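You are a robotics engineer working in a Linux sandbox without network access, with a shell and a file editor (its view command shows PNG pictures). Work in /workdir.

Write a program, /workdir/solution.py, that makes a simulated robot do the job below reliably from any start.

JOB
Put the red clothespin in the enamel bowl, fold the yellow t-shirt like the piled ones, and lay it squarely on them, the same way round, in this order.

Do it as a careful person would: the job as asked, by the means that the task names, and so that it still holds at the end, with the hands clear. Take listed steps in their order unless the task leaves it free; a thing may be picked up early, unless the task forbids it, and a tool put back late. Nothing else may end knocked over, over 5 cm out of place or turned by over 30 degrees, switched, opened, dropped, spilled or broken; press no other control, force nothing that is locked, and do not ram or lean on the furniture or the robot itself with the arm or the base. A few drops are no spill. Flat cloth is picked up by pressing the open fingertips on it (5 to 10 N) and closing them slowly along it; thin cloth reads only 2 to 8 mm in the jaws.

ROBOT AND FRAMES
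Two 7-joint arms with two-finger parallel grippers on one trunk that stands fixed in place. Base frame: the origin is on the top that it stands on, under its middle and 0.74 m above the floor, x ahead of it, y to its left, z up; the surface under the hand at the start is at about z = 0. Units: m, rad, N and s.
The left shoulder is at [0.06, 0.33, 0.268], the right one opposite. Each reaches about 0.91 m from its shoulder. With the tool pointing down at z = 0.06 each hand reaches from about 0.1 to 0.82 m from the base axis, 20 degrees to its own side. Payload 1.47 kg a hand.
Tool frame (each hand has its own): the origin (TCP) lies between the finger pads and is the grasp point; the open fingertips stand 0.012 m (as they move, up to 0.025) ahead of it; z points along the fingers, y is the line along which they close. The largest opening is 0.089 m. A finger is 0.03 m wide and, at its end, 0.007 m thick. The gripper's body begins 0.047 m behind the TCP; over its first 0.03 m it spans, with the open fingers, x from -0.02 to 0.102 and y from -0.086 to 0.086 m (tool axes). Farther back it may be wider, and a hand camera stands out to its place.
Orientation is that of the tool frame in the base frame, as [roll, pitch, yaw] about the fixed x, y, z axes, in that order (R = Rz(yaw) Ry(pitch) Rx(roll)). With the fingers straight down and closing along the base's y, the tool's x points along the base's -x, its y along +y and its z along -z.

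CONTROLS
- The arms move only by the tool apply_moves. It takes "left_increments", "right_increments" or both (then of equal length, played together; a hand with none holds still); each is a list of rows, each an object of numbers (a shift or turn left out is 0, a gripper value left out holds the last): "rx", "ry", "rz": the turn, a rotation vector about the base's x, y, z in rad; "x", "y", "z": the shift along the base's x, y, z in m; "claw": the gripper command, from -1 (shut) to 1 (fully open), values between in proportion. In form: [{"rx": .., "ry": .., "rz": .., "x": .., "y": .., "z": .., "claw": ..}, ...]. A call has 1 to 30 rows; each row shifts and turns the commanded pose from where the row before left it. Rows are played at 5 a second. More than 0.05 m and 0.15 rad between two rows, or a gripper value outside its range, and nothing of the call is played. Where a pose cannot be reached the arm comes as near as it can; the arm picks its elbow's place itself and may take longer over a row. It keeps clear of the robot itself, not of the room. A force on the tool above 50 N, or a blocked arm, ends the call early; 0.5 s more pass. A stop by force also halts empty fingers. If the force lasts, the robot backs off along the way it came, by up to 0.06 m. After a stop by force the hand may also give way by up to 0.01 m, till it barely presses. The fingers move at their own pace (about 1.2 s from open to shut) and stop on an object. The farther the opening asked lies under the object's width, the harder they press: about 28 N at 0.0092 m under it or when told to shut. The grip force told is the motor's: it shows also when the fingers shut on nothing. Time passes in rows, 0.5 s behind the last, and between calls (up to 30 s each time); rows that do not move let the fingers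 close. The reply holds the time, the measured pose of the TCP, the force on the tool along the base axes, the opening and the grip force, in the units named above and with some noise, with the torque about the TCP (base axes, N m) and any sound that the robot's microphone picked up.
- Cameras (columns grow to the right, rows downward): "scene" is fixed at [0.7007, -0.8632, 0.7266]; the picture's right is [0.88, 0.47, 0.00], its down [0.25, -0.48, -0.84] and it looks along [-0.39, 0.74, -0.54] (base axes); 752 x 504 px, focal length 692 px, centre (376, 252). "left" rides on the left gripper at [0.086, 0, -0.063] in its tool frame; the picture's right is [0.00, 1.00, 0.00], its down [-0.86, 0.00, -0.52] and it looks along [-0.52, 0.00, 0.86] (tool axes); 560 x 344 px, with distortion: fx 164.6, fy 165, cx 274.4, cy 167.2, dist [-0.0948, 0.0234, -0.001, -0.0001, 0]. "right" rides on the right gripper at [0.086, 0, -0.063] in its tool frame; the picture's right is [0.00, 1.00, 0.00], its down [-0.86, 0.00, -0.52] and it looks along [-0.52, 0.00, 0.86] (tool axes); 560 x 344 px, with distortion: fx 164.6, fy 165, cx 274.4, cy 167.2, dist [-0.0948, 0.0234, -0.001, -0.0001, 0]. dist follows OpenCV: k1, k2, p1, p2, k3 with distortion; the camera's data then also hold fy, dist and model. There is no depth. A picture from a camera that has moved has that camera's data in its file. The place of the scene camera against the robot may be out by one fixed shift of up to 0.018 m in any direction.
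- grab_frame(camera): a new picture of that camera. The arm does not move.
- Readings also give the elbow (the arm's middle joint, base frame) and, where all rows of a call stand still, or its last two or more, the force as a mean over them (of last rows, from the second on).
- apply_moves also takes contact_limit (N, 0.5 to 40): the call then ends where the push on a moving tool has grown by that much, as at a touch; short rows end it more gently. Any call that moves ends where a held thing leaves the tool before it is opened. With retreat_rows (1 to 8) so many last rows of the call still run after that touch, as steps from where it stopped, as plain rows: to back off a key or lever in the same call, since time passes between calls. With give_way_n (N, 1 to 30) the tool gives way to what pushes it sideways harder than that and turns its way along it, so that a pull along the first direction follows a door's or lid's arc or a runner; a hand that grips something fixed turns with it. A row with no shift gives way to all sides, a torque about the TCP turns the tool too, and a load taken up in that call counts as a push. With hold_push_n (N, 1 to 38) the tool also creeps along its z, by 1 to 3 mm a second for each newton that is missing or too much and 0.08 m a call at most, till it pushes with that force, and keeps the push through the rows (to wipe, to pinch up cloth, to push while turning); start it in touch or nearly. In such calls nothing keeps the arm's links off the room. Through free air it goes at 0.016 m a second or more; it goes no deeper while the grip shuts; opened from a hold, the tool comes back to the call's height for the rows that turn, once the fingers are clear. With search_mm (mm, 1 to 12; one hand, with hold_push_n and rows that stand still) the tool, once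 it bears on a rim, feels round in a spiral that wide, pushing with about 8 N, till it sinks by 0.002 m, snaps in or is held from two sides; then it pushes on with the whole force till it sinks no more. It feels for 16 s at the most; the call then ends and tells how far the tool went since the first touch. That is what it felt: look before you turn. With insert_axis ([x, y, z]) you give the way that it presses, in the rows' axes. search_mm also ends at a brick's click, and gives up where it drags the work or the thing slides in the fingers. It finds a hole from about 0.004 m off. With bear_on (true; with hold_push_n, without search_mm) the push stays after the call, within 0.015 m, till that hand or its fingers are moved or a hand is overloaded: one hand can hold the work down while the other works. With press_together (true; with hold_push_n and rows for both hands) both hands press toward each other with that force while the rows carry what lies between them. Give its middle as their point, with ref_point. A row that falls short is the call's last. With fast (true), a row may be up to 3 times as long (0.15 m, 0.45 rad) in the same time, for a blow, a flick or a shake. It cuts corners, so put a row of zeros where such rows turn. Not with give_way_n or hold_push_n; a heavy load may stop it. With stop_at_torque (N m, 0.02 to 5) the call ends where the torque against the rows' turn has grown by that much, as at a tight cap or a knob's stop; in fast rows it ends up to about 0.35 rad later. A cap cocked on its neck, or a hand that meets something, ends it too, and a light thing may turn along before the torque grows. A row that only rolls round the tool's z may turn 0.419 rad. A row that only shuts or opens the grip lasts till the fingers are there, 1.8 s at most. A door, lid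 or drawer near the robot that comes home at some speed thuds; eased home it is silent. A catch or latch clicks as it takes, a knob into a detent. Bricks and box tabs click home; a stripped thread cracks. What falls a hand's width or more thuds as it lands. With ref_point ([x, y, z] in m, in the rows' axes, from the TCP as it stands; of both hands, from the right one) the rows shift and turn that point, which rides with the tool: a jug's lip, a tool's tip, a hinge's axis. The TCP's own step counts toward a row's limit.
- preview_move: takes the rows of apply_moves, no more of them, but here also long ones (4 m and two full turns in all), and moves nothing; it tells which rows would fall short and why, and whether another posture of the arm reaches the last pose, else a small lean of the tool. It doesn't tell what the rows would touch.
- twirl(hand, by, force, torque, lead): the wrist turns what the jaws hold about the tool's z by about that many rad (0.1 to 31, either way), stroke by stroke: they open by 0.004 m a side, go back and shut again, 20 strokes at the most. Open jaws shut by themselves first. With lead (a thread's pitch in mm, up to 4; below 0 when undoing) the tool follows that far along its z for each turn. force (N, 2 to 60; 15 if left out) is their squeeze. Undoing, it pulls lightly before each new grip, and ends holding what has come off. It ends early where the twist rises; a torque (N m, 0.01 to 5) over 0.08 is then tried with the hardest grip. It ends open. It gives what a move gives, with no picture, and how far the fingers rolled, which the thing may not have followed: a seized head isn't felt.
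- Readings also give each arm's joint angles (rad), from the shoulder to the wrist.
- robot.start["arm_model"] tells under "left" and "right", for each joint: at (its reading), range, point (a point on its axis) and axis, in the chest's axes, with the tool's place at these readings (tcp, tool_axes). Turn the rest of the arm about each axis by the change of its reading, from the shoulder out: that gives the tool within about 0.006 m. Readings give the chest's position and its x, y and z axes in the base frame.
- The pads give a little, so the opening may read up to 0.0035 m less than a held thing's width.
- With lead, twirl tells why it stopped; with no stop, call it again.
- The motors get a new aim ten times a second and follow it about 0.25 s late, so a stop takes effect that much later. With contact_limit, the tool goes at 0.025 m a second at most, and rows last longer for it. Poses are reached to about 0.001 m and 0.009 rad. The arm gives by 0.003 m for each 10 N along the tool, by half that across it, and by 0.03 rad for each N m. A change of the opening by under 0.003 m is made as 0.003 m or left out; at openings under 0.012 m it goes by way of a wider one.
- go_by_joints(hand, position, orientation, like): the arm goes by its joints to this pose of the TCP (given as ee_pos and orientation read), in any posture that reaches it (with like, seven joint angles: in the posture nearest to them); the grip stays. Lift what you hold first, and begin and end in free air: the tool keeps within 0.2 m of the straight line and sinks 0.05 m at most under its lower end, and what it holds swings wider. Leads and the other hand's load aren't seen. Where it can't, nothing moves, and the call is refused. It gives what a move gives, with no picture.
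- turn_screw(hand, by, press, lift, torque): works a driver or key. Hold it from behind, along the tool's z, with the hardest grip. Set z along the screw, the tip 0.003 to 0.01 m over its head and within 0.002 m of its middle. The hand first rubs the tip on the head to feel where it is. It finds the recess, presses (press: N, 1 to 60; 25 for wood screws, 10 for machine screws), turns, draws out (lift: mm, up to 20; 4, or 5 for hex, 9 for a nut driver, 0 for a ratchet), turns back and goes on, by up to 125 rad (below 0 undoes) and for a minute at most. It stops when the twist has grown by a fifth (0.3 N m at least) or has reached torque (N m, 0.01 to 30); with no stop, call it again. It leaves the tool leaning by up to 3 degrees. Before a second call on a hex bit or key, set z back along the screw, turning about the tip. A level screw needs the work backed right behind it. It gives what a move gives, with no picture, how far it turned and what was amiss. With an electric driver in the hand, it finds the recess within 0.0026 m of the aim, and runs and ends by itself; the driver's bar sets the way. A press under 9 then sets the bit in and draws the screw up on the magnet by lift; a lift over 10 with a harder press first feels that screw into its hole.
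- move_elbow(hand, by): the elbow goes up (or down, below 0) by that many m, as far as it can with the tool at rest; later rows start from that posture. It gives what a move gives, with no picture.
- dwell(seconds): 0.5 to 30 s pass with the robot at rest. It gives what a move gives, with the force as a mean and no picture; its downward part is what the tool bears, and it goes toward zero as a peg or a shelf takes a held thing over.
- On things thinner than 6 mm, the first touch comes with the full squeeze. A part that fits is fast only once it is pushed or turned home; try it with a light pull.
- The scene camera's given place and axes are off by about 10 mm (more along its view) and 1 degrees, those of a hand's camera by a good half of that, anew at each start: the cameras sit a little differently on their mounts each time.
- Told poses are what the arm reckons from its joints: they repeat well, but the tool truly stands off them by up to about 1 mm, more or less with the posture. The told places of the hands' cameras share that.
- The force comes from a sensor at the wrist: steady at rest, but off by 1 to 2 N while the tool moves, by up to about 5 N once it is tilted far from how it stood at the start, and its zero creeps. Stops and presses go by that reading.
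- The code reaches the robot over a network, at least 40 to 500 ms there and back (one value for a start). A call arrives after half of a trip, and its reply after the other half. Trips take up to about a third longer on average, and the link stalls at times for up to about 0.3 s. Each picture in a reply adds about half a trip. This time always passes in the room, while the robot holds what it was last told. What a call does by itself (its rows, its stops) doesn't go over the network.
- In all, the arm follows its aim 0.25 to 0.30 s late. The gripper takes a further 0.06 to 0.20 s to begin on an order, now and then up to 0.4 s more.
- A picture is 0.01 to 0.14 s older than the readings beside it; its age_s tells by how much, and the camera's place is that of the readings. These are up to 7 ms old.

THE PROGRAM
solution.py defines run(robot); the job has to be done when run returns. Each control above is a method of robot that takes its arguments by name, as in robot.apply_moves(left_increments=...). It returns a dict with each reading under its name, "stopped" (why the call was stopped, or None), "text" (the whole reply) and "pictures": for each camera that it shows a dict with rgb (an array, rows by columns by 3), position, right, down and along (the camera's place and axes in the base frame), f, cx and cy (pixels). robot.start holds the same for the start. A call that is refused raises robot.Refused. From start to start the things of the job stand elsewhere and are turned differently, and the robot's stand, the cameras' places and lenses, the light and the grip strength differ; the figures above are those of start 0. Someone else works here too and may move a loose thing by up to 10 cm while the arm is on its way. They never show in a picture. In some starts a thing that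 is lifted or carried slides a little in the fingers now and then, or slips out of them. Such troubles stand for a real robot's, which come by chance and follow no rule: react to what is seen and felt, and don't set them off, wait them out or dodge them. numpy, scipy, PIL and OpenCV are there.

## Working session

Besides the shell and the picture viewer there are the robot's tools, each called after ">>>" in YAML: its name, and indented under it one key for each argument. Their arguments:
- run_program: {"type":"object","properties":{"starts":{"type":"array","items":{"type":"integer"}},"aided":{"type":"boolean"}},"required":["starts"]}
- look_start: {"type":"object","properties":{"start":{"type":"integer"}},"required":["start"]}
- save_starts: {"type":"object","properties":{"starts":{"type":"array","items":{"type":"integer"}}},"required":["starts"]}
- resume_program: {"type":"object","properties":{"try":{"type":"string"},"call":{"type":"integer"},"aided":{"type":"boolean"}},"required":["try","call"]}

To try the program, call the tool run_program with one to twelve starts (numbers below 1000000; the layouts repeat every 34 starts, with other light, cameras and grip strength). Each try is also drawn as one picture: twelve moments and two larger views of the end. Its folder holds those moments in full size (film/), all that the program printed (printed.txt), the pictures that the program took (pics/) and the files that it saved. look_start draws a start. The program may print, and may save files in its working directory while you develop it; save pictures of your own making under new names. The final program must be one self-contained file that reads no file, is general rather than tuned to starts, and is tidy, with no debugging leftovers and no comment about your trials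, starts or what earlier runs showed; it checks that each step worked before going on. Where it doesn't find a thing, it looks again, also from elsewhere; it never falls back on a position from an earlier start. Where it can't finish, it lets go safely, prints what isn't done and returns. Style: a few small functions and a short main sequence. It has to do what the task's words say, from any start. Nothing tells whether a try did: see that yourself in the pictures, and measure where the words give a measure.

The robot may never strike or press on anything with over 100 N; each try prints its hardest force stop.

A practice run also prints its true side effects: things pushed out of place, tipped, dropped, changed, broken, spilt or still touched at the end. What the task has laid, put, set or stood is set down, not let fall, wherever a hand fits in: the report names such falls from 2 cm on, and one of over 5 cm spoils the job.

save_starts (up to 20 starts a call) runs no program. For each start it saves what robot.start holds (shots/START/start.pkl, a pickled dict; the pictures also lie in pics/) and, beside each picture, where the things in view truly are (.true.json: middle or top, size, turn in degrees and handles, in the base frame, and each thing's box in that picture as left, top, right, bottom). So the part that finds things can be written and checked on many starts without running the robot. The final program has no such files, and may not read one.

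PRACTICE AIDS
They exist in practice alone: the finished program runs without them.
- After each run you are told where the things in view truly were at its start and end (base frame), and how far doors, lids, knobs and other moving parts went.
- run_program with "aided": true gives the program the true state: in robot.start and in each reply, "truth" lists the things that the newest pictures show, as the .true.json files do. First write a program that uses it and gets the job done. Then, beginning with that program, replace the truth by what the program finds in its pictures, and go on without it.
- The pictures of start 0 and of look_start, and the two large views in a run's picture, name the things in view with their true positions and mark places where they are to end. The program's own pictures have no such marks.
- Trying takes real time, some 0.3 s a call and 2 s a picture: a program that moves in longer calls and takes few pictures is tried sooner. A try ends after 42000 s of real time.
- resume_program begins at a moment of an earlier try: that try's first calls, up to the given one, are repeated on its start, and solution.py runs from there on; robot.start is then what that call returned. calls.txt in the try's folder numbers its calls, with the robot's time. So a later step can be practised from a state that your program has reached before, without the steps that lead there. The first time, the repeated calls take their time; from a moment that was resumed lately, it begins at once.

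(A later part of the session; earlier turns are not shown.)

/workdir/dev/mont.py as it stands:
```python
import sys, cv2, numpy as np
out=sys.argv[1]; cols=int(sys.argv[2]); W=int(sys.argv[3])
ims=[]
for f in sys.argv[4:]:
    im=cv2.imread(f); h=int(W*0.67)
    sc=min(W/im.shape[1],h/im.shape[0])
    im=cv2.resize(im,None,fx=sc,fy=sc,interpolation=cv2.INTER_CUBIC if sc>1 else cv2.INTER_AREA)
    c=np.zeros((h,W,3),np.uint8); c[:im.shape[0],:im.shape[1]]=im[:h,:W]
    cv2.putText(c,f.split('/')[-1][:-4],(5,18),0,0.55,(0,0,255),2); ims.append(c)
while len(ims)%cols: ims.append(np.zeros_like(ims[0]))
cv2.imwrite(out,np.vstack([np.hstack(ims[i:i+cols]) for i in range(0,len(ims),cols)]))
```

```bash
cd /workdir; cat src/a_head.py src/b_see.py src/c_cloth_see.py
```

```text
"""Put the red clothespin in the bowl, fold the yellow t-shirt and lay it on the pile.

The shirt lies face down.  Its sides are folded in and its hem is brought up to the collar; the
packet is then lifted by its fold, turned round and laid over on the pile, so that it ends face up.
"""
from collections import namedtuple

import cv2
import numpy as np
from scipy.optimize import least_squares
from scipy.spatial.transform import Rotation

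PI = np.pi
UP = np.array([0.0, 0.0, 1.0])

# The gripper (m).
FULL_OPENING = 0.089
TIP_AHEAD = 0.025                       # fingertips ahead of the TCP, when nearly shut
WRIST_BEHIND = 0.272                    # wrist behind the fingertips
CAMERA_IN_TOOL = np.array([0.086, 0.0, -0.063])
CAMERA_PITCH = 0.544                    # the tool's pitch at which its camera looks straight down
GRIPPER_CORNERS = np.array([(x, side * y, z) for side in (-1, 0, 1) for x, y, z in
                            [(0.0, 0.075, -0.08), (-0.04, 0.06, -0.12), (0.04, 0.06, -0.12), (0.11, 0.02, -0.09)]])
POST_PLATE = (-0.1, 0.05)               # the trunk's post carries a plate from here to there along x

# The things (m).  The shirt's outline is given along (hem to neck) and across (to the left).
BOWL_RADIUS, BOWL_HEIGHT = 0.071, 0.05
PILE_TOP, PILE_EDGE = 0.042, 0.03       # heights of its top and of its rounded edge
HALF_SHIRT = [(-0.001, 0.166), (0.264, 0.166), (0.248, 0.205), (0.34, 0.261), (0.395, 0.168),
              (0.437, 0.064), (0.447, 0.055), (0.433, 0.021)]
SHIRT_OUTLINE = np.array(HALF_SHIRT + [(u, -v) for u, v in HALF_SHIRT[::-1]], np.float32)


class Trouble(Exception):
    """A step could not be done."""


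def turn(axis, angle):
    return Rotation.from_rotvec(np.multiply(axis, angle)).as_matrix()


def heading(angle):
    return np.array([np.cos(angle), np.sin(angle), 0.0])


def bearing(vector):
    return np.arctan2(vector[1], vector[0])


def wrapped(angle, period=2 * PI):
    return (angle + period / 2) % period - period / 2


def down(yaw, pitch=0.0):
    """The tool pointing down, its camera looking toward yaw; pitch raises the camera's side."""
    return turn(UP, yaw) @ turn([0, 1, 0], pitch) @ np.diag([-1.0, 1.0, -1.0])


class Patch(namedtuple("Patch", "x y yaw length width", defaults=(0.0, 0.0))):
    """A place on the table with a direction, and the size of what lies there."""

    def at(self, along=0.0, across=0.0, z=0.0):
        return np.array([self.x, self.y, 0.0]) + turn(UP, self.yaw) @ [along, across, z]

    def local(self, points):
        return (np.asarray(points)[..., :2] - self[:2]) @ turn(UP, self.yaw)[:2, :2]


# ---------------------------------------------------------------------------------- seeing

class View:
    """A picture, balanced to the grey of the table, with its camera."""

    def __init__(self, picture, mount_error=np.zeros(6)):
        rgb = picture["rgb"].astype(np.float32)
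        grey = (np.ptp(rgb, axis=2) < 0.25 * rgb.max(2)) & (rgb.max(2) > 80)
        self.rgb = rgb * (170 / np.median(rgb[grey], axis=0)) if grey.sum() > 2000 else rgb
        self.lens = np.array([[picture["f"], 0, picture["cx"]],
                              [0, picture.get("fy", picture["f"]), picture["cy"]], [0, 0, 1.0]])
        self.dist = np.array(picture.get("dist", np.zeros(5)), float)
        self.told = (np.array(picture["position"]),
                     np.array([picture[k] for k in ("right", "down", "along")]).T)
        self.correct(mount_error)

    def correct(self, mount_error):
        place, axes = self.told
        self.place, self.axes = place + axes @ mount_error[:3], axes @ turn(mount_error[3:], 1)

    def on_level(self, pixels, z):
        """Where the pixels' rays meet the level z, as rows of (x, y)."""
        flat = cv2.undistortPoints(np.float64(pixels).reshape(-1, 1, 2), self.lens, self.dist)[:, 0]
        rays = np.c_[flat, np.ones(len(flat))] @ self.axes.T
        reach = (z - self.place[2]) / np.minimum(rays[:, 2:], -1e-3)
        return self.place[:2] + reach * rays[:, :2]

    def from_above(self, patch, half, z, step=0.002):
        """The level z round a patch as a square picture (rows run along it), and its grid."""
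        ticks = np.arange(-half, half + step / 2, step)
        grid = np.stack(np.meshgrid(ticks, ticks, indexing="ij"), -1)
        points = patch.at(z=z) + grid @ turn(UP, patch.yaw)[:, :2].T
        x, y, depth = np.moveaxis((points - self.place) @ self.axes, -1, 0)
        x, y = x / np.maximum(depth, 1e-3), y / np.maximum(depth, 1e-3)
        r2 = np.minimum(x * x + y * y, 20)
        bulge = 1 + self.dist[0] * r2 + self.dist[1] * r2 ** 2
        column, row = (np.float32(v * bulge * k[i] + k[2]) for i, (v, k) in enumerate(zip((x, y), self.lens)))
        return cv2.remap(self.rgb, column, row, cv2.INTER_LINEAR), points[..., :2]


def coloured(rgb, name):
    """Which pixels have this colour."""
    hue_from, hue_to, saturation, value = {
        "red": (-22, 12, 0.33, 45), "yellow": (40, 66, 0.45, 60),
        "green": (100, 150, 0.5, 35), "blue": (195, 240, 0.3, 55)}[name]
    h, s, v = np.moveaxis(cv2.cvtColor(np.float32(rgb), cv2.COLOR_RGB2HSV), -1, 0)
    return ((h - hue_from) % 360 < hue_to - hue_from) & (s > saturation) & (v > value)


def blobs(mask, least=12):
    """The connected parts of a mask, largest first."""
    count, labels, stats, _ = cv2.connectedComponentsWithStats(np.uint8(mask))
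    order = 1 + np.argsort(-stats[1:, cv2.CC_STAT_AREA])
    return [labels == i for i in order[:20] if stats[i, cv2.CC_STAT_AREA] >= least]


def spread_of(points):
    """The patch that has the middle and the spread of these points; its yaw is the long way."""
    variances, axes = np.linalg.eigh(np.cov(points.T))
    return Patch(*points.mean(0), bearing(axes[:, 1]), *np.sqrt(12 * np.abs(variances[::-1])))


TABLE = Patch(0.4, -0.1, 0.0)
TABLE_HALF = 0.76


def find_pin(view):
    """The red clothespin, or None."""
    rgb, points = view.from_above(TABLE, TABLE_HALF, 0.012)
    red = cv2.morphologyEx(np.uint8(coloured(rgb, "red")), cv2.MORPH_CLOSE, np.ones((3, 3)))
    for blob in blobs(red, 100):
        pin = spread_of(points[blob])
        if 0.06 < pin.length < 0.125 and 0.008 < pin.width < min(0.045, 0.6 * pin.length):
            return pin
    return None


def find_bowl(view):
    """The bowl, known by its blue rim, or None.  Its yaw is that of the green pin in it."""
    rgb, points = view.from_above(TABLE, TABLE_HALF, BOWL_HEIGHT)
    blueness = (rgb[..., 2] - rgb[..., :2].mean(-1)) / (rgb.mean(-1) + 40)
    line = np.clip(cv2.morphologyEx(blueness, cv2.MORPH_TOPHAT, np.ones((9, 9))), 0, 0.2)
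    radius = np.hypot(*np.mgrid[-44:45, -44:45]) * 0.002
    rim = np.abs(radius - BOWL_RADIUS) < 0.003
    beside = np.abs(np.abs(radius - BOWL_RADIUS) - 0.012) < 0.003
    score = cv2.filter2D(line, -1, rim / rim.sum() - beside / beside.sum())
    middle = points[np.unravel_index(score.argmax(), score.shape)]
    green = coloured(rgb, "green") & (np.linalg.norm(points - middle, axis=-1) < BOWL_RADIUS)
    find_bowl.score = score.max() #DEV
    if score.max() < 0.035:
        return None
    return Patch(*middle, spread_of(points[green]).yaw if green.sum() > 30 else 0.0)


def cloth_edge(view):
    """Pixels along the edge of the largest yellow thing, where it borders on the bare table."""
    rgb = cv2.resize(view.rgb, None, fx=3, fy=3, interpolation=cv2.INTER_CUBIC)
    parts = blobs(coloured(rgb, "yellow"), 5000)
    if not parts:
        return np.zeros((0, 2))
    yellowness = rgb[..., :2].min(-1) - rgb[..., 2]
    near = cv2.dilate(np.uint8(parts[0]), np.ones((9, 9))) > 0
    cloth = np.uint8(near & (yellowness > 0.5 * np.median(yellowness[parts[0]])))
    edge = max(cv2.findContours(cloth, cv2.RETR_EXTERNAL, cv2.CHAIN_APPROX_NONE)[0], key=len)[::5, 0]
    darkest = cv2.erode(rgb.max(-1), np.ones((15, 15)), borderValue=0)[edge[:, 1], edge[:, 0]]
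    return (edge[darkest > 70] - 1) / 3


def off_outline(points):
    """How far points, given in the shirt's own axes, lie inside its outline."""
    start, run = SHIRT_OUTLINE, np.roll(SHIRT_OUTLINE, -1, 0) - SHIRT_OUTLINE
    offset = points[:, None] - start
    share = np.clip((offset * run).sum(-1) / (run ** 2).sum(-1), 0, 1)
    distance = np.linalg.norm(offset - share[..., None] * run, axis=-1).min(1)
    inside = [cv2.pointPolygonTest(SHIRT_OUTLINE, tuple(p), False) >= 0 for p in points.tolist()]
    return np.where(inside, distance, -distance)


def find_shirt(view):
    """The spread shirt (its place is the middle of the hem), or None."""
    edge = cloth_edge(view)[::3]
    if len(edge) < 50:
        return None
    points = view.on_level(edge, 0.002)
    middle = np.median(points, axis=0)

    def misfit(p):
        return off_outline(Patch(*p[:3]).local(points) * (1 + 0.08 * np.tanh(p[3])))

    guesses = [np.r_[middle - 0.24 * heading(yaw)[:2], yaw, 0] for yaw in np.arange(16) * PI / 8]
    best = min((least_squares(misfit, guess, loss="soft_l1", f_scale=0.01, max_nfev=40)
                for guess in guesses), key=lambda fit: fit.cost)
    return Patch(*best.x[:2], wrapped(best.x[2])) if np.mean(np.abs(best.fun) < 0.008) > 0.75 else None


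def fit_shirt_and_camera(views, shirt):
    """The shirt's place and the error of the camera's mount that make all views agree."""
    edges = [cloth_edge(view) for view in views]

    def misfit(p):
        parts = [p[3:] * [1, 1, 1, 0.5, 0.5, 0.5] * 0.5]
        for view, edge in zip(views, edges):
            view.correct(p[3:])
            parts.append(off_outline(Patch(*p[:3]).local(view.on_level(edge, 0.002))))
        return np.concatenate(parts)

    fit = least_squares(misfit, np.r_[shirt[:3], np.zeros(6)], loss="soft_l1", f_scale=0.003, max_nfev=20)
    fit = least_squares(misfit, fit.x, loss="cauchy", f_scale=0.002, max_nfev=20)
    fit_shirt_and_camera.res = fit.fun #DEV
    return Patch(*fit.x[:3]), fit.x[3:]


def cloth_points(view, near, z):
    """The places that the yellow shirt, with its print, covers round a patch."""
    rgb, points = view.from_above(near, 0.4, z)
    parts = blobs(coloured(rgb, "yellow"), 1000)
    if not parts:
        return None
    outlines = cv2.findContours(np.uint8(parts[0]), cv2.RETR_EXTERNAL, cv2.CHAIN_APPROX_NONE)[0]
    return points[cv2.fillPoly(np.uint8(parts[0]), outlines, 1) > 0]


def box_round(points, yaw):
    """The rectangle that these points fill, turned as nearly as can be to yaw."""
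    def box(angle):
        low, high = np.percentile(Patch(0, 0, angle).local(points), [2, 98], axis=0)
        return Patch(*Patch(0, 0, angle).at(*(low + high) / 2)[:2], angle, *(high - low) / 0.96)
    return min(map(box, yaw + np.radians(np.arange(-45, 45, 0.5))), key=lambda b: b.length * b.width)


def collar_marks(view, patch, z):
    """How much dark seam shows near the middle of each side: ahead, left, behind and right."""
    rgb, points = view.from_above(patch, 0.14, z, 0.001)
    light = cv2.GaussianBlur(np.log(rgb.sum(-1) + 1), (0, 0), 2)
    seams = cv2.morphologyEx(light, cv2.MORPH_BLACKHAT, np.ones((21, 21)))
    marks = []
    for side in range(4):
        along, across = np.moveaxis(patch._replace(yaw=patch.yaw + side * PI / 2).local(points), -1, 0)
        inset = (patch.length, patch.width)[side % 2] / 2 - along
        marks.append(seams[(inset > 0.02) & (inset < 0.07) & (np.abs(across) < 0.035)].mean())
    return np.array(marks)


def find_pile(view):
    """The blue shirt on top of the pile, its yaw toward the collar, or None."""
    rgb, points = view.from_above(TABLE, TABLE_HALF + 0.1, PILE_EDGE)
    for blob in blobs(coloured(rgb, "blue"), 5000):
        pile = box_round(points[blob], 0.0)
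        if 0.028 < pile.length * pile.width < 0.056 and blob.sum() * 0.002 ** 2 > 0.85 * pile.length * pile.width:
            find_pile.m = collar_marks(view, pile, PILE_EDGE) #DEV
            return box_round(points[blob], pile.yaw + collar_marks(view, pile, PILE_EDGE).argmax() * PI / 2)
    return None
```

```bash
cd /workdir; cat src/d_move.py src/e_pin.py
```

```text
# ---------------------------------------------------------------------------------- moving

class Chain:
    """The kinematics of one arm."""

    def __init__(self, start, side):
        model = start["arm_model"][side]
        origin, axes = np.array(start["chest position"]), np.array(start["chest axes"]).T
        self.readings, self.limits = np.array(model["at"]), np.array(model["range"])
        self.points, self.axes = model["point"] @ axes.T + origin, model["axis"] @ axes.T
        self.tcp, self.tool = axes @ model["tcp"] + origin, axes @ np.array(model["tool_axes"]).T
        self.shoulder = self.points[1]

    def forward(self, angles):
        rotation, shift, points, axes = np.eye(3), np.zeros(3), [], []
        for point, axis, own in zip(self.points, self.axes, turn(self.axes, (angles - self.readings)[:, None])):
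            points.append(rotation @ point + shift)
            axes.append(rotation @ axis)
            shift, rotation = shift + rotation @ (point - own @ point), rotation @ own
        return rotation @ self.tcp + shift, rotation @ self.tool, np.array(points), np.array(axes)

    def solve(self, tcp, tool, angles):
        for _ in range(60):
            now, now_tool, points, axes = self.forward(angles)
            error = np.r_[tcp - now, 0.3 * Rotation.from_matrix(tool @ now_tool.T).as_rotvec()]
            jacobian = np.vstack([np.cross(axes, now - points).T, 0.3 * axes.T])
            inverse = jacobian.T @ np.linalg.inv(jacobian @ jacobian.T + 1e-4 * np.eye(6))
            step = inverse @ error - (np.eye(7) - inverse @ jacobian)[:, 2] * 0.3 * angles[2]
            angles = np.clip(angles + step / max(1, np.abs(step).max() / 0.3), *self.limits.T)
        return 100 * np.linalg.norm(error) + abs(angles[4]) + 0.1 * abs(angles[6]), angles.tolist()

    def posture(self, tcp, tool):
        """Joint angles for this pose, with the elbow up and the arm facing it."""
        swing = bearing(tcp - 0.1 * tool[:, 2] - self.shoulder) * self.axes[0, 2]
        return min(self.solve(tcp, tool, np.array([swing, 0, 0, 1.8, 0, 1.2, roll])) for roll in (-2, 0, 2))[1]


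class Hand:
    """One arm with its gripper and camera.  A pose is the fingertips' place and the tool's axes."""

    def __init__(self, robot, side):
        self.robot, self.side, self.reply = robot, side, robot.start
        self.chain = Chain(robot.start, side)
        self.mount_error = np.zeros(6)

    @property
    def gap(self):
        return self.reply[self.side + "_finger_gap"]

    @property
    def pose(self):
        tool = Rotation.from_euler("xyz", self.reply[self.side + "_orientation"]).as_matrix()
        return self.reply[self.side + "_ee_pos"] + TIP_AHEAD * tool[:, 2], tool

    def polar(self, point):
        """How far a point lies from the arm's upright axis, and in which direction."""
        offset = np.subtract(point[:2], self.chain.shoulder[:2])
        return np.linalg.norm(offset), bearing(offset)

    def out_of_reach(self, tip, tool):
        """By how much the wrist would be too near to the shoulder or too far from it."""
        wrist = tip - WRIST_BEHIND * tool[:, 2] - self.chain.shoulder
        along = wrist @ tool[:, 2]
        stretch = np.hypot(along, np.linalg.norm(wrist - along * tool[:, 2]) - 0.076)
        return max(0.0, 0.205 - np.hypot(*wrist[:2]), stretch - 0.63)

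    def cramped(self, tip, tool):
        """By how much the gripper would be too near to the post or to the arm's own foot."""
        corners = tip + GRIPPER_CORNERS @ tool.T
        to_post = np.hypot(corners[:, 0] - np.clip(corners[:, 0], *POST_PLATE), corners[:, 1])
        to_foot = np.linalg.norm((corners - self.chain.shoulder)[:, :2], axis=1)
        return max(0.0, 0.05 - to_post.min(), 0.08 - to_foot.min())

    def eased(self, tip, tool):
        """The pose, with the tool leant in or out just enough to be in reach."""
        radius, direction = self.polar(tip)
        for lean in np.arange(0, 1.2, 0.01) * (1 if radius < 0.4 else -1):
            leant = turn(heading(direction + PI / 2), lean) @ tool
            if not self.out_of_reach(tip, leant):
                break
        return tip, leant

    def play(self, rows, **options):
        """Play rows of increments; tell whether they all ran."""
        for first in range(0, len(rows), 30):
            self.reply = self.robot.apply_moves(**{self.side + "_increments": rows[first:first + 30]}, **options)
            dev_log(self, 'play %d %s' % (len(rows), options)) #DEV
            if self.reply["stopped"]:
                return False
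        return True

    def follow(self, poses, opening=None, step=0.049, **options):
        """Go through these poses on straight lines."""
        (tip, tool), rows = self.pose, []
        for next_tip, next_tool in poses:
            shift = next_tip - tip - TIP_AHEAD * (next_tool - tool)[:, 2]
            spin = Rotation.from_matrix(next_tool @ tool.T).as_rotvec()
            count = int(max(np.linalg.norm(shift) / step, np.linalg.norm(spin) / 0.148)) + 1
            rows += [row(shift / count, spin / count, opening)] * count
            tip, tool = next_tip, next_tool
        return self.play(rows, **options)

    def fly(self, tip, tool):
        """Go to a pose through free air."""
        tcp = tip - TIP_AHEAD * tool[:, 2]
        self.reply = self.robot.go_by_joints(
            hand=self.side, position=tcp.tolist(), like=self.chain.posture(tcp, tool),
            orientation=Rotation.from_matrix(tool).as_euler("xyz").tolist())
        dev_log(self, 'fly') #DEV

    def grip(self, opening):
        self.play([row(opening=opening)])

    def back_off(self, height, opening=None):
        """Draw back along the fingers till they are this high."""
        tip, tool = self.pose
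        self.follow([above(tip, tool, max(0.0, height - tip[2]))], opening, step=0.03)

    def look(self, camera=None):
        picture = self.robot.grab_frame(camera=camera or self.side)["pictures"][camera or self.side]
        dev_pic(self, camera or self.side, picture) #DEV
        return View(picture, np.zeros(6) if camera else self.mount_error)

    def look_down(self, point, height, yaw=None):
        """A picture from straight above a point."""
        radius, direction = self.polar(point)
        if yaw is None:
            yaw = direction - np.interp(radius, [0.3, 0.5], [PI / 2, PI])
        tool = down(yaw, CAMERA_PITCH)
        self.fly(np.r_[point[:2], height] - tool @ (CAMERA_IN_TOOL - TIP_AHEAD * UP), tool)
        if self.gap < FULL_OPENING - 0.005:
            self.grip(FULL_OPENING)
        return self.look()

    def park(self):
        """Draw the hand back, high up, where it is out of the other one's way."""
        direction = -0.6
        yaw = direction + (PI / 2 if self.side == "left" else -PI / 2)
        self.fly(np.r_[(self.chain.shoulder + 0.23 * heading(direction))[:2], 0.42], down(yaw))


def row(shift=(0, 0, 0), spin=(0, 0, 0), opening=None):
    values = dict(zip(("x", "y", "z", "rx", "ry", "rz"), map(float, (*shift, *spin))))
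    if opening is not None:
        values["claw"] = float(np.clip(2 * opening / FULL_OPENING - 1, -1, 1))
    return values


def above(tip, tool, height):
    """The pose drawn back along the fingers, so that it is higher by this much."""
    return tip + tool[:, 2] * height / tool[2, 2], tool


def apart(one, other):
    return np.hypot(one[0] - other[0], one[1] - other[1])


# ---------------------------------------------------------------------------------- the clothespin

PIN_HOVER = 0.14
PIN_OPENING = 0.06


def search(hand, finder, name):
    """Find a thing from where the hand is, with the fixed camera, or from other places."""
    found = finder(hand.look()) or finder(hand.look("scene"))
    for x, y, yaw in [(0.3, 0.1, PI), (0.3, 0.1, PI / 2), (0.3, 0.1, 0.0), (0.3, 0.1, -PI / 2)]:
        if found:
            break
        hand.fly(np.array([x, y, 0.3]), down(yaw))
        found = finder(hand.look())
    if not found:
        raise Trouble(f"the {name} was not found")
    return found


def roomy_tool(hand, tip, wish, leeway):
    """Tool axes that fit in at this place, with a yaw near wish or opposite, and upright or keeping a load level."""
    direction = hand.polar(tip)[1]
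    slant = hand.pose[1][2, :2] if holds_pin(hand) else np.zeros(2)
    leans = [np.eye(3)] + [turn(heading(way * PI / 4), by) for by in (0.1, 0.2, 0.3, 0.4, 0.5) for way in range(8)]

    def cost(choice):
        off, lean = choice
        tool, roll = lean @ down(wish + off), wrapped(wish + off - direction)
        unfit = hand.out_of_reach(tip, tool) + hand.cramped(tip, tool) + (abs(roll) < 0.3)
        return (abs(wrapped(off, PI)) / leeway + abs(wrapped(roll - PI / 2)) / 3 + 100 * unfit
                + np.hypot(*(tool[2, :2] - slant) * [3, 4.5]))

    offs = [half + step * leeway for half in (0, PI) for step in np.arange(-3, 3.1, 0.5)]
    off, lean = min(((off, lean) for off in offs for lean in leans), key=cost)
    return lean @ down(wish + off)


def hover_over(hand, finder, name, across, leeway):
    """Bring the hand over a thing and follow it till it lies still.  Gives the thing and the tool's axes."""
    thing = search(hand, finder, name)
    for _ in range(6):
        tool = roomy_tool(hand, thing.at(), thing.yaw + across, leeway)
        hand.fly(*above(thing.at(), tool, PIN_HOVER))
        seen = finder(hand.look())
        if seen and apart(seen, thing) < 0.012 and abs(wrapped(seen.yaw - thing.yaw, PI)) < leeway:
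            return seen, tool
        thing = seen or search(hand, finder, name)
    raise Trouble(f"the {name} could not be followed")


def holds_pin(hand):
    return 0.005 < hand.gap < 0.028


def pick_pin(hand):
    """Try once to take the red pin by its middle; tell whether it is held."""
    pin, tool = hover_over(hand, find_pin, "red clothespin", 0.0, 0.12)
    lowest = 0.002 + 0.012 * abs(tool[2, 1]) + 0.015 * abs(tool[2, 0])
    hand.follow([above(pin.at(), tool, height) for height in (0.1, 0.06)], PIN_OPENING)
    seen = find_pin(hand.look())
    if seen and apart(seen, pin) < 0.02:
        hand.follow([above(seen.at(z=lowest), tool, height) for height in (0.03, 0.0)], contact_limit=6)
        if hand.pose[0][2] < lowest + 0.006:
            hand.grip(0.0)
    if not holds_pin(hand):
        hand.grip(PIN_OPENING)
    hand.back_off(PIN_HOVER)
    return holds_pin(hand)


def set_pin_in_bowl(hand):
    """Lay the held pin across those in the bowl.  Where the bowl is not as it was seen, look again."""
    for _ in range(4):
        bowl, tool = hover_over(hand, find_bowl, "enamel bowl", PI / 2, 0.6)
        if not holds_pin(hand):
            return
        goal = bowl.at(z=0.02)
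        hand.follow([above(goal, tool, height) for height in (0.09, 0.06)])
        seen = find_bowl(hand.look())
        if seen and apart(seen, bowl) < 0.015 and hand.follow([above(goal, tool, 0.028)], contact_limit=5):
            hand.follow([above(goal, tool, -0.015)], step=0.0015, contact_limit=3)
            hand.grip(hand.gap + 0.012)
            hand.back_off(PIN_HOVER)
            return
        hand.back_off(PIN_HOVER)
    raise Trouble("the bowl could not be reached")


def put_pin_in_bowl(hand):
    for _ in range(5):
        if pick_pin(hand):
            set_pin_in_bowl(hand)
        hand.grip(FULL_OPENING)
        view = hand.look()
        pin, bowl = find_pin(view), find_bowl(view)
        dev_note('check', pin, bowl) #DEV
        if pin and bowl and apart(pin, bowl) < BOWL_RADIUS - 0.025:
            return
    raise Trouble("the red clothespin is not in the bowl")
```

```bash
cd /workdir; cat src/f_cloth.py src/y_dev.py src/v_var.py src/z_exp.py; cat dev/mk.sh; cat dev/stage.py; cat dev/lib.py
```

```text
# ---------------------------------------------------------------------------------- the shirt

SHIRT_LENGTH = 0.447
P = dict(du=0.015, hw=0.045, hin=0.025, hstill=0, hh=0.105, hp=0.3, hend=0.40, hz=0.022, tri=0, gw=0.085, gstill=0, over=0.015, lean=0.6,
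         drag_u=0.16, drag_psi=-PI / 2, drag_f=4)


def survey(hand):
    """Find the spread shirt and the pile, and learn how the hand's camera sits."""
    for place in [(0.42, -0.18), (0.55, -0.3), (0.35, 0.0), (0.3, -0.4)]:
        views = [hand.look_down(place, 0.42)]
        shirt = find_shirt(views[0])
        if shirt:
            break
    else:
        raise Trouble("the spread yellow t-shirt was not found")
    views += [hand.look_down(shirt.at(0.24), 0.38, shirt.yaw - yaw) for yaw in (PI / 2, PI)]
    shirt, hand.mount_error = fit_shirt_and_camera(views, shirt)
    pile = find_pile(views[-1])
    dev_tag('pile') #DEV
    pile = find_pile(hand.look_down(pile or shirt.at(0.15, -0.42), 0.33))
    if not pile:
        raise Trouble("the pile was not found")
    return shirt, pile


def pinch(hand, tip, tool, opening, drift=np.zeros(3)):
    """Press the open fingertips on the cloth and close them slowly; the hand drifts meanwhile."""
    hand.fly(*above(tip, tool, 0.12))
    hand.follow([above(tip, tool, height) for height in (0.08, 0.045, 0.012, 0.0)], opening)
    count = max(4, round(opening / 0.012))
    closing = [row(drift / count + [1e-4 * (-1) ** i, 0, 0], opening=opening * (1 - (i + 1) / count)) for i in range(count)]
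    hand.play([row(-0.001 * UP)] + closing + [row()], hold_push_n=7)
    return hand.gap


def let_go(hand, opening):
    """Open the fingers, draw them out of the cloth and rise."""
    tip, tool = hand.pose
    out = tip - 0.04 * tool[:, 2]
    hand.follow([(tip + 0.001 * i * UP, tool) for i in (1, 2, 3)] + [(out, tool), (out + 0.08 * UP, tool)], opening)


def fold_side(hand, shirt, side):
    """Take a sleeve and turn that side of the shirt over onto its back.  side is 1 for left, -1 for right."""
    along, across, crease = 0.30, 0.215, 0.104
    upright = down(shirt.yaw - PI)
    pinch(hand, shirt.at(along, side * across, 0.003), upright, 0.03)
    radius = across - crease
    hand.follow([(shirt.at(along + P['du'] * t, side * (crease + radius * np.cos(PI * t)),
                           0.004 + 0.014 * t + 0.55 * radius * np.sin(PI * t)),
                  turn(heading(shirt.yaw), side * 0.8 * t) @ upright) for t in np.arange(1, 11) / 10])
    let_go(hand, 0.03)


def see_strip(hand, near):
    """The shirt with its sides folded in; its place is the middle of the hem."""
    points = cloth_points(hand.look_down(near.at(0.24), 0.38, near.yaw - PI), Patch(*near.at(0.22)[:2], near.yaw), 0.005)
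    box = box_round(points, near.yaw)
    along, across = box.local(points).T
    middle = along[np.abs(across) < 0.012]
    return Patch(*box.at(middle.min())[:2], box.yaw, np.ptp(middle), box.width)


def room_for_hem(hand, strip, margin):
    tip, tool = strip.at(0.015), down(strip.yaw - PI / 2)
    return hand.polar(tip)[0] > 0.195 + margin and not hand.cramped(tip - margin * heading(strip.yaw), tool)


def slide_strip(hand, strip):
    """Press on the strip and slide it, turning it about its collar, till the hand has room at the hem."""
    def moved(swing, shift):
        return Patch(*(strip.at(SHIRT_LENGTH + shift) - SHIRT_LENGTH * heading(strip.yaw + swing))[:2], strip.yaw + swing)

    choices = [(swing, shift) for swing in np.arange(-0.5, 0.51, 0.025) for shift in (0, 0.02, 0.04, 0.06)]
    swing, shift = min((c for c in choices if room_for_hem(hand, moved(*c), 0.02)), key=lambda c: abs(c[0]) + 6 * c[1])
    dev_save('slide', moved(swing, shift)); dev_note('swing', swing, shift) #DEV
    count = int(max(abs(swing) * 0.3, shift) / 0.012) + 2
    places = [moved(swing * i / count, shift * i / count) for i in range(count + 1)]
    tip, tool = strip.at(P['drag_u'], 0, -0.005), down(strip.yaw + P['drag_psi'])
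    hand.fly(*above(tip, tool, 0.12))
    hand.follow([above(tip, tool, height) for height in (0.08, 0.045, 0.012, 0.0)], FULL_OPENING)
    rows = [row(b.at(P['drag_u']) - a.at(P['drag_u']), UP * swing / count) for a, b in zip(places, places[1:])]
    hand.play([row(-0.001 * UP)] + [row()] * 3 + rows, hold_push_n=P['drag_f'])
    hand.back_off(0.1)
    return places[-1]


def fold_hem(hand, strip):
    """Take the middle of the hem and lay it at the collar."""
    upright, ahead = down(strip.yaw - PI / 2), heading(strip.yaw)
    w, start = P['hw'], P['hin'] - P['hw'] / 2
    drift = P['hstill'] * w / 2
    pinch(hand, strip.at(start, 0, 0.003), turn(heading(strip.yaw + PI / 2), -0.05 * P['hstill']) @ upright, w, drift * ahead)
    dev_snap(hand, 'hgrip') #DEV
    start += drift
    poses = []
    for t in np.arange(1, 15) / 14:
        share = (1 - np.cos(PI * t)) / 2
        height = np.sin(PI * t) * (1 - P['tri']) + P['tri'] * (1 - abs(1 - 2 * share))
        poses.append(hand.eased(strip.at(start + (P['hend'] - start) * share, 0, 0.004 + (P['hz'] - 0.004) * t + P['hh'] * height),
                                turn(heading(strip.yaw + PI / 2), P['hp'] * t) @ upright)
                     if t > 0.5 else (strip.at(start + (P['hend'] - start) * share, 0, 0.004 + (P['hz'] - 0.004) * t + P['hh'] * height),
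                                      turn(heading(strip.yaw + PI / 2), P['hp'] * t) @ upright))
    hand.follow(poses[:8]); dev_snap(hand, 'half_l', 'left'); dev_snap(hand, 'half_s', 'scene')
    hand.follow(poses[8:]); dev_snap(hand, 'hend')
    let_go(hand, 0.04)


def see_packet(hand, near, z):
    points = cloth_points(hand.look_down(near, 0.3 + z), near, z)
    return box_round(points, near.yaw)


def lay_on_pile(hand, packet, pile):
    """Lift the packet by its fold, turn it round, and lay it over on the pile, collar first."""
    w, yaw = P['gw'], packet.yaw - PI / 2
    fold = -packet.length / 2
    inset = w - 0.008
    drift = P['gstill'] * w / 2
    start = fold + inset - w / 2
    pinch(hand, packet.at(start, 0, 0.012), turn(heading(packet.yaw + PI / 2), -np.arctan(0.008 / w)) @ down(yaw), w, drift * heading(packet.yaw))
    dev_snap(hand, 'ggrip') #DEV
    start += drift
    hanging = packet.length - inset
    top = hanging + 0.15
    hand.follow([hand.eased(packet.at(start + 0.1 * t * t, 0, 0.02 + (top - 0.02) * t), down(yaw)) for t in np.arange(1, 9) / 8])
    dev_snap(hand, 'lift_l', 'left'); dev_snap(hand, 'lift_s', 'scene') #DEV
    collar = pile.length / 2 + P['over']
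    here, there = packet.at(start + 0.1, 0, top), pile.at(collar, 0, top - 0.05)
    spin = wrapped(pile.yaw - packet.yaw) - PI
    hand.follow([hand.eased(here + (there - here) * [t, t, t ** 4], down(yaw + spin * t)) for t in np.arange(1, 27) / 26])
    dev_snap(hand, 'hang_l', 'left'); dev_snap(hand, 'hang_s', 'scene'); dev_snap(hand, 'hang') #DEV
    side = heading(pile.yaw + PI / 2)
    hand.follow([hand.eased(pile.at(collar - (hanging + P['over']) * np.sin(PI / 2 * t), 0, PILE_TOP + 0.015 + hanging * np.cos(PI / 2 * t)),
                            turn(side, -P['lean'] * t) @ down(yaw + spin)) for t in np.arange(0, 11) / 10])
    dev_snap(hand, 'laid'); dev_snap(hand, 'laid_s', 'scene') #DEV
    let_go(hand, 0.05)


import json, time
DEV = dict(log=open('log.txt', 'w'), t0=time.time(), n=0, tag=None)
def dev_note(*a):
    print(*[('P(%s)' % ' '.join('%.3f' % x for x in v)) if isinstance(v, Patch) else (np.round(v, 3) if isinstance(v, (np.ndarray, float)) else v) for v in a], file=DEV['log'], flush=True)
def dev_log(h, what):
    l, s = h.reply, h.side
    dev_note(f"[{l['clock']:.1f} {time.time()-DEV['t0']:.0f}] {s[0].upper()} {what} tip={np.round(h.pose[0],3)} z={np.round(h.pose[1][:,2],2)} f={l[s+'_ft_force']} gap={h.gap} g={l[s+'_grasp_force']} q={np.round(l[s+'_joint angles'],1)}", 'STOP:' + str(l['stopped'])[:120] if l['stopped'] else '')
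def dev_pic(h, cam, c):
    tag = DEV['tag'] or 'p%02d' % DEV['n']; DEV['n'] += 1; DEV['tag'] = None
    cv2.imwrite(f'{tag}.png', c['rgb'][:, :, ::-1]); d = {k: (v.tolist() if hasattr(v, 'tolist') else v) for k, v in c.items() if k != 'rgb'}
    d['fix'] = (h.mount_error if cam == h.side else np.zeros(6)).tolist(); json.dump(d, open(f'{tag}.json', 'w')); dev_note('pic', tag, cam)
def dev_tag(t): DEV['tag'] = t
def dev_snap(h, tag, cam=None): dev_tag(tag); h.look(cam)
def dev_save(name, p): json.dump([float(x) for x in p], open(name + '.frame', 'w')); dev_note(name, p)


def run(robot):
    import traceback
    try: dev_run(robot)
    except Exception as e:
        dev_note(traceback.format_exc()); print('EXC', repr(e)[:200])
        if type(robot).__name__ == 'Mock': raise


A = dict(hw=0.045, hin=0.025, hstill=0)
B = dict(hw=0.032, hin=0.022, hstill=1)
VAR = {22: dict(B, hh=0.105, gw=0.085), 19: dict(B, hh=0.15, gw=0.085, gstill=1, drag_psi=-PI), 7: dict(A, hh=0.15, gw=0.06, drag_u=0.2), 24: dict(B, hh=0.2, tri=1, gw=0.06, gstill=1, drag_psi=-PI, drag_u=0.2),
       9: dict(A, gw=0.085), 31: dict(B, hh=0.105, gw=0.06, gstill=1), 0: dict(B, hh=0.15, gw=0.085), 2: dict(A, hh=0.2, tri=1, gw=0.085, gstill=1),
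       13: dict(B, hh=0.105, hp=0.45, gw=0.045, gstill=1), 14: dict(B, hh=0.18, tri=0.5, gw=0.06), 18: dict(A, hh=0.15, gw=0.07, gstill=1, lean=0.9), 1: dict(B, hh=0.13, hz=0.04, gw=0.085, lean=0.3)}


def dev_run(robot):
    left, right = Hand(robot, "left"), Hand(robot, "right")
    right.park()
    try:
        put_pin_in_bowl(left)
    except (Trouble, robot.Refused) as e:
        print('PIN', repr(e)[:300]); left.back_off(0.15)
    left.park()
    shirt, pile = survey(right)
    k = int(np.argmin(np.linalg.norm(np.array(CENTRES) - shirt.at(0.231)[:2], axis=1)))
    P.update(VAR.get(k, {})); dev_note('layout', k, VAR.get(k)); dev_save('shirt', shirt); dev_save('pile', pile)
    fold_side(right, shirt, 1); fold_side(right, shirt, -1)
    dev_tag('strip'); strip = see_strip(right, shirt); dev_save('strip', strip)
    for i in range(2):
        if room_for_hem(right, strip, 0): break
        near = slide_strip(right, strip)
        dev_tag('slid'); strip = see_strip(right, near); dev_save('slid', strip)
    dev_save('strip2', strip)
    left.fly(np.array([0.27, 0.22, 0.22]), down(-1.1, -0.6)); left.grip(FULL_OPENING)
    fold_hem(right, strip)
    dev_tag('pack'); packet = see_packet(right, Patch(*strip.at(0.33)[:2], strip.yaw), 0.012); dev_save('pack', packet)
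    lay_on_pile(right, packet, pile)
    dev_tag('end'); end = see_packet(right, pile, 0.052); dev_save('end', end)
    print('end', np.round(1000 * np.r_[pile.local(end[:2]), end.length, end.width]), round(np.degrees(end.yaw - pile.yaw)), round(time.time() - DEV['t0']))
    radius, az = right.polar(pile)
    yaw = az - np.interp(radius, [0.3, 0.5], [PI / 2, 0.6 * PI])
    right.fly(*right.eased(pile.at(z=0.12) - 0.1 * heading(yaw), down(yaw, -0.1))); dev_snap(right, 'low')
    right.park()
cd /workdir; cat src/{a_head,b_see,c_cloth_see,d_move,e_pin,f_cloth,y_dev,v_var}.py dev/centres.py src/z_exp.py > solution.py
exec(open('/workdir/dev/lib.py').read())
# usage: stage.py RUN cols tag:frame:z:half[:along] ...
run,cols=sys.argv[1],int(sys.argv[2]); ims=[]
only=[int(x) for x in os.environ.get('ONLY','').split()]
for d in dirs(run):
    if only and num(d) not in only: continue
    for spec in sys.argv[3:]:
        a=spec.split(':'); tag,fr,z,half=a[0],a[1],float(a[2]),float(a[3]); n=int(os.environ.get('N',300))
        if not os.path.exists(f'{d}/{tag}.png') or not os.path.exists(f'{d}/{fr}.frame'): ims.append(np.zeros((n+1,n+1,3),np.uint8)); continue
        F=frame(d,fr); F=Patch(*F.at(float(a[4]) if len(a)>4 else 0)[:2],F.yaw)
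        im=top(V(f'{d}/{tag}.png'),F,half,z,2*half/n)[:n+1,:n+1]
        if fr=='pile':
            k=n/(2*half); cv2.rectangle(im,(int(n/2-0.092*k),int(n/2-0.116*k)),(int(n/2+0.092*k),int(n/2+0.108*k)),(0,200,0),1)
        ims.append(label(np.ascontiguousarray(im),f'{num(d)} {tag}'))
sheet(ims,cols)
import sys,pickle,time,os,glob,json; sys.path.insert(0,'/workdir/dev')
from truth import *
from vis import load
exec(''.join(open('/workdir/src/'+f).read() for f in ('a_head.py','b_see.py','c_cloth_see.py','d_move.py')))
def V(f):
    c=load(f); return View(c,np.array(c.get('fix',np.zeros(6))))
def top(v,p,half,z,step=0.001,grid=0.05):
    im=np.ascontiguousarray(np.uint8(np.clip(v.from_above(p,half,z,step)[0][::-1,::-1,::-1],0,255)))
    if grid:
        for a in np.arange(-20,21)*grid:
            for b in np.arange(-20,21)*grid: cv2.circle(im,(int(round((half-b)/step)),int(round((half-a)/step))),2 if abs(a*b)<1e-9 else 1,(0,0,255),-1)
    return im
def sheet(ims,cols,out='/workdir/view/a.png'):
    ims=list(ims)
    while len(ims)%cols: ims.append(ims[0]*0)
    cv2.imwrite(out,np.vstack([np.hstack(ims[i:i+cols]) for i in range(0,len(ims),cols)]))
def label(im,t): cv2.putText(im,t,(4,16),0,0.55,(255,0,0),2); return im
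def frame(d,n): return Patch(*json.load(open(f'{d}/{n}.frame')))
def dirs(run): return sorted(glob.glob(f'/workdir/runs/{run}_start*'),key=num)
def num(d): return int(d.split('start')[1].split('/')[0].split('_')[0])
```

```bash
cd /workdir; ls runs/012_start24; ONLY="24 22 7 13" python3 dev/mont.py view/a.png 4 480 $(for s in 24 22 7 13; do for t in ggrip lift_s hang_s laid_s; do echo runs/012_start$s/$t.png; done; done); grep -h "hold_push" runs/012_start*/log.txt | cut -c1-200 | head -5
```

```text
calls.txt
end.frame
end.json
end.png
film
film.png
ggrip.json
ggrip.png
half_l.json
half_l.png
half_s.json
half_s.png
hang.json
hang.png
hang_l.json
hang_l.png
hang_s.json
hang_s.png
hend.json
hend.png
hgrip.json
hgrip.png
laid.json
laid.png
laid_s.json
laid_s.png
lift_l.json
lift_l.png
lift_s.json
lift_s.png
log.txt
low.json
low.png
p00.json
p00.png
p01.json
p01.png
p02.json
p02.png
p03.json
p03.png
p04.json
p04.png
p05.json
p05.png
p06.json
p06.png
p07.json
p07.png
p08.json
p08.png
p09.json
p09.png
p10.json
p10.png
p11.json
p11.png
p12.json
p12.png
p13.json
p13.png
pack.frame
pack.json
pack.png
pics
pile.frame
pile.json
pile.png
printed.txt
shirt.frame
slid.frame
slid.json
slid.png
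slide.frame
solution.py
strip.frame
strip.json
strip.png
strip2.frame
[48.1 447] R play 6 {'hold_push_n': 7} tip=[0.361 0.009 0.002] z=[ 0.    0.01 -1.  ] f=[-0.3, 0.5, 6.9] gap=0.0036 g=19.4 q=[ 0.8  0.3  0.   2.3 -0.   0.5  0.1] 
[58.1 926] R play 6 {'hold_push_n': 7} tip=[ 0.669 -0.292  0.002] z=[ 0. -0. -1.] f=[-0.8, 0.5, 6.1] gap=0.0032 g=20.1 q=[ 0.1  0.7  0.   1.6 -0.   0.8 -0.7] 
[78.8 1475] R play 6 {'hold_push_n': 7} tip=[ 0.331 -0.336  0.002] z=[ 0.04  0.04 -1.  ] f=[-1.4, 0.2, 5.7] gap=0.0036 g=3.2 q=[ 0.  -0.2 -0.1  3.   0.1  0.3 -2.5] 
[101.4 2410] R play 9 {'hold_push_n': 7} tip=[ 0.486 -0.17   0.007] z=[ 0.08  0.06 -0.99] f=[1.2, 1.3, 7.2] gap=0.0101 g=26.6 q=[ 0.4  0.3 -0.1  2.4  0.1  0.4 -2.1] 
[61.5 453] R play 6 {'hold_push_n': 7} tip=[0.483 0.028 0.002] z=[ 0.    0.01 -1.  ] f=[0.7, 1.0, 5.6] gap=0.0031 g=28.3 q=[ 0.7  0.6  0.   1.9 -0.   0.7  0.7] 
```

View /workdir/view/a.png

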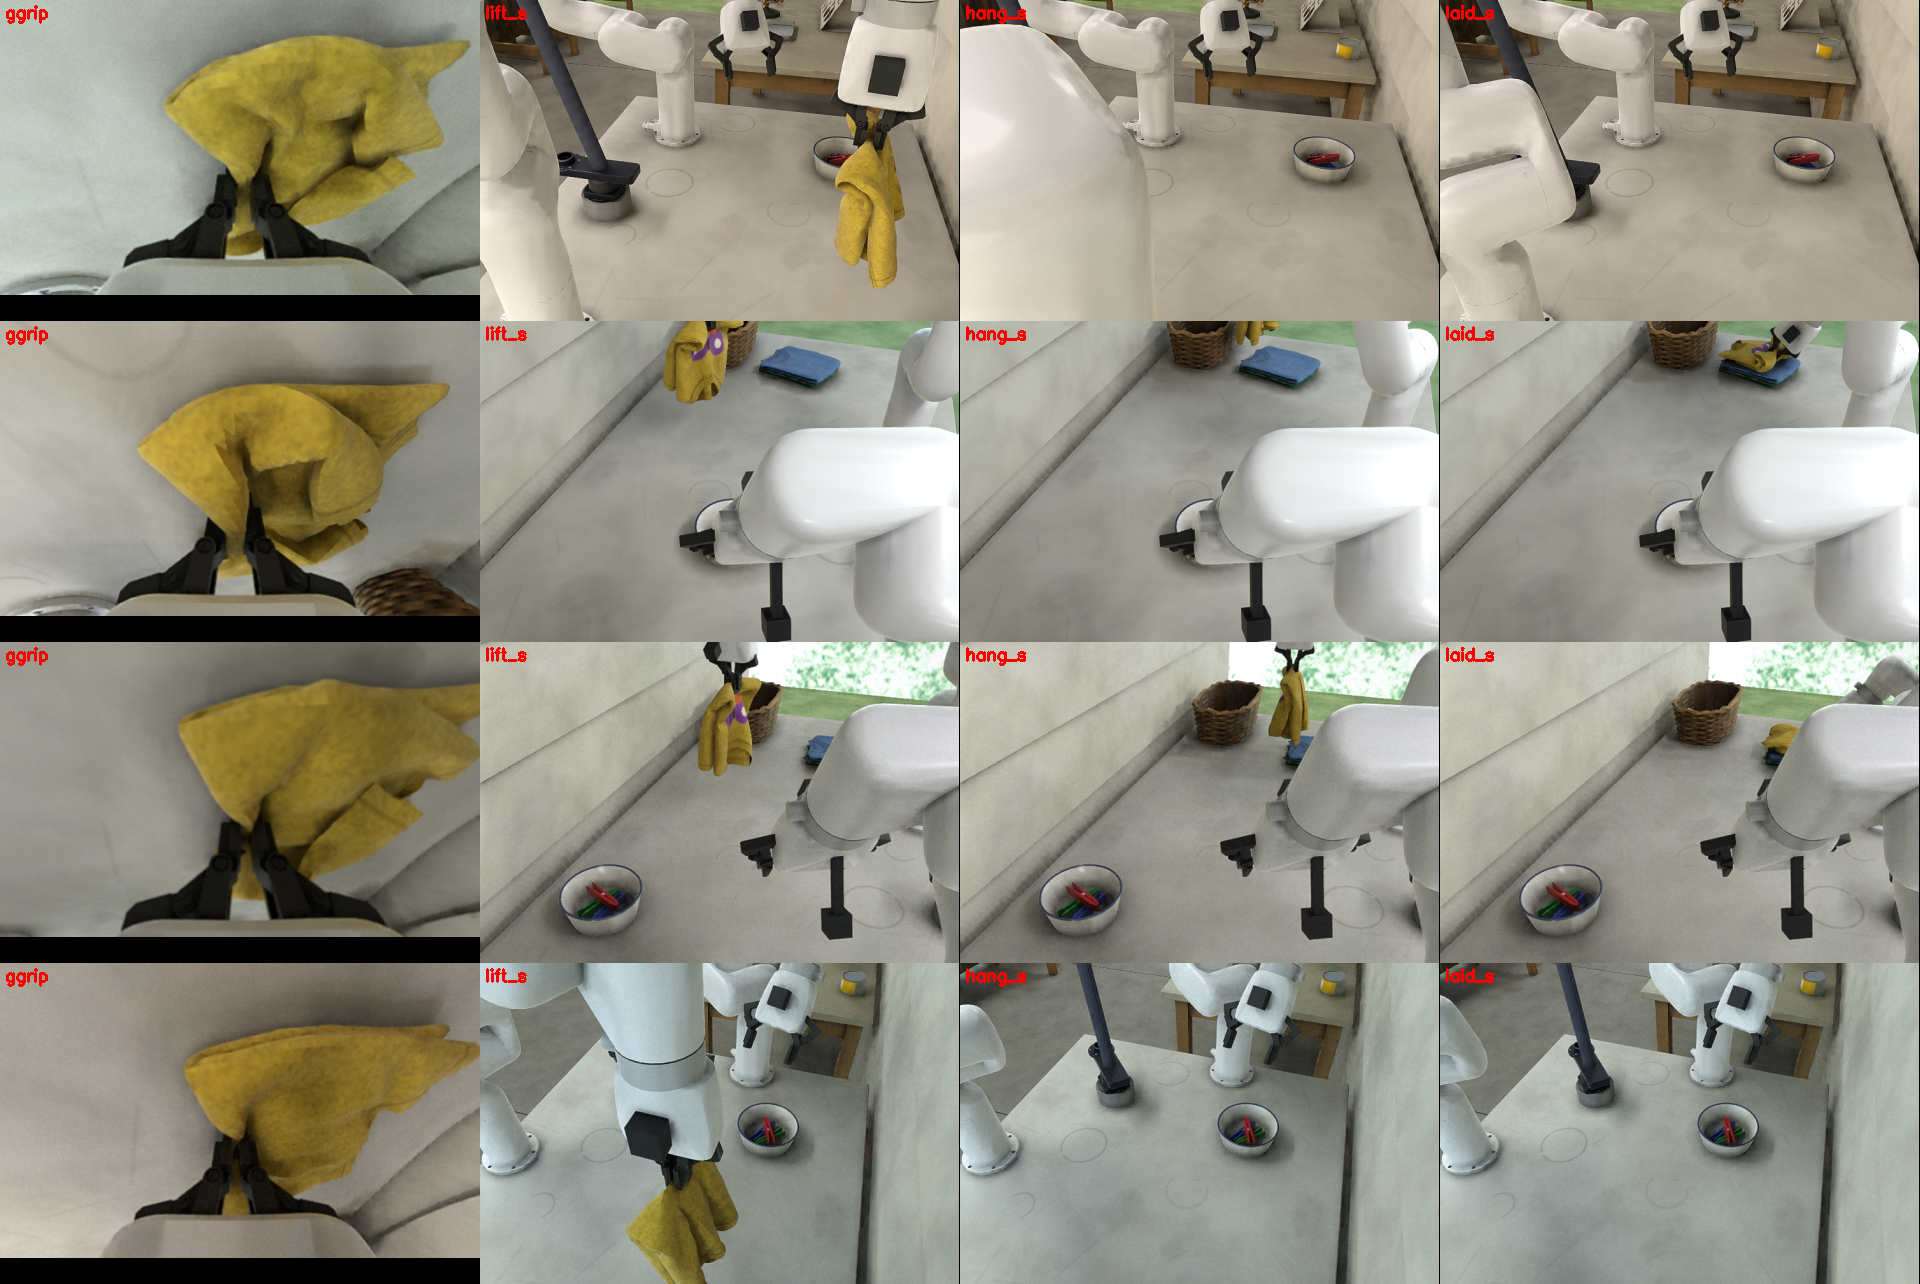

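```bash
cd /workdir; python3 dev/mont.py view/a.png 4 480 $(for s in 24 22 7 13 19; do for t in lift_l hang laid low; do echo runs/012_start$s/$t.png; done; done)
```

```text
(no output)
```

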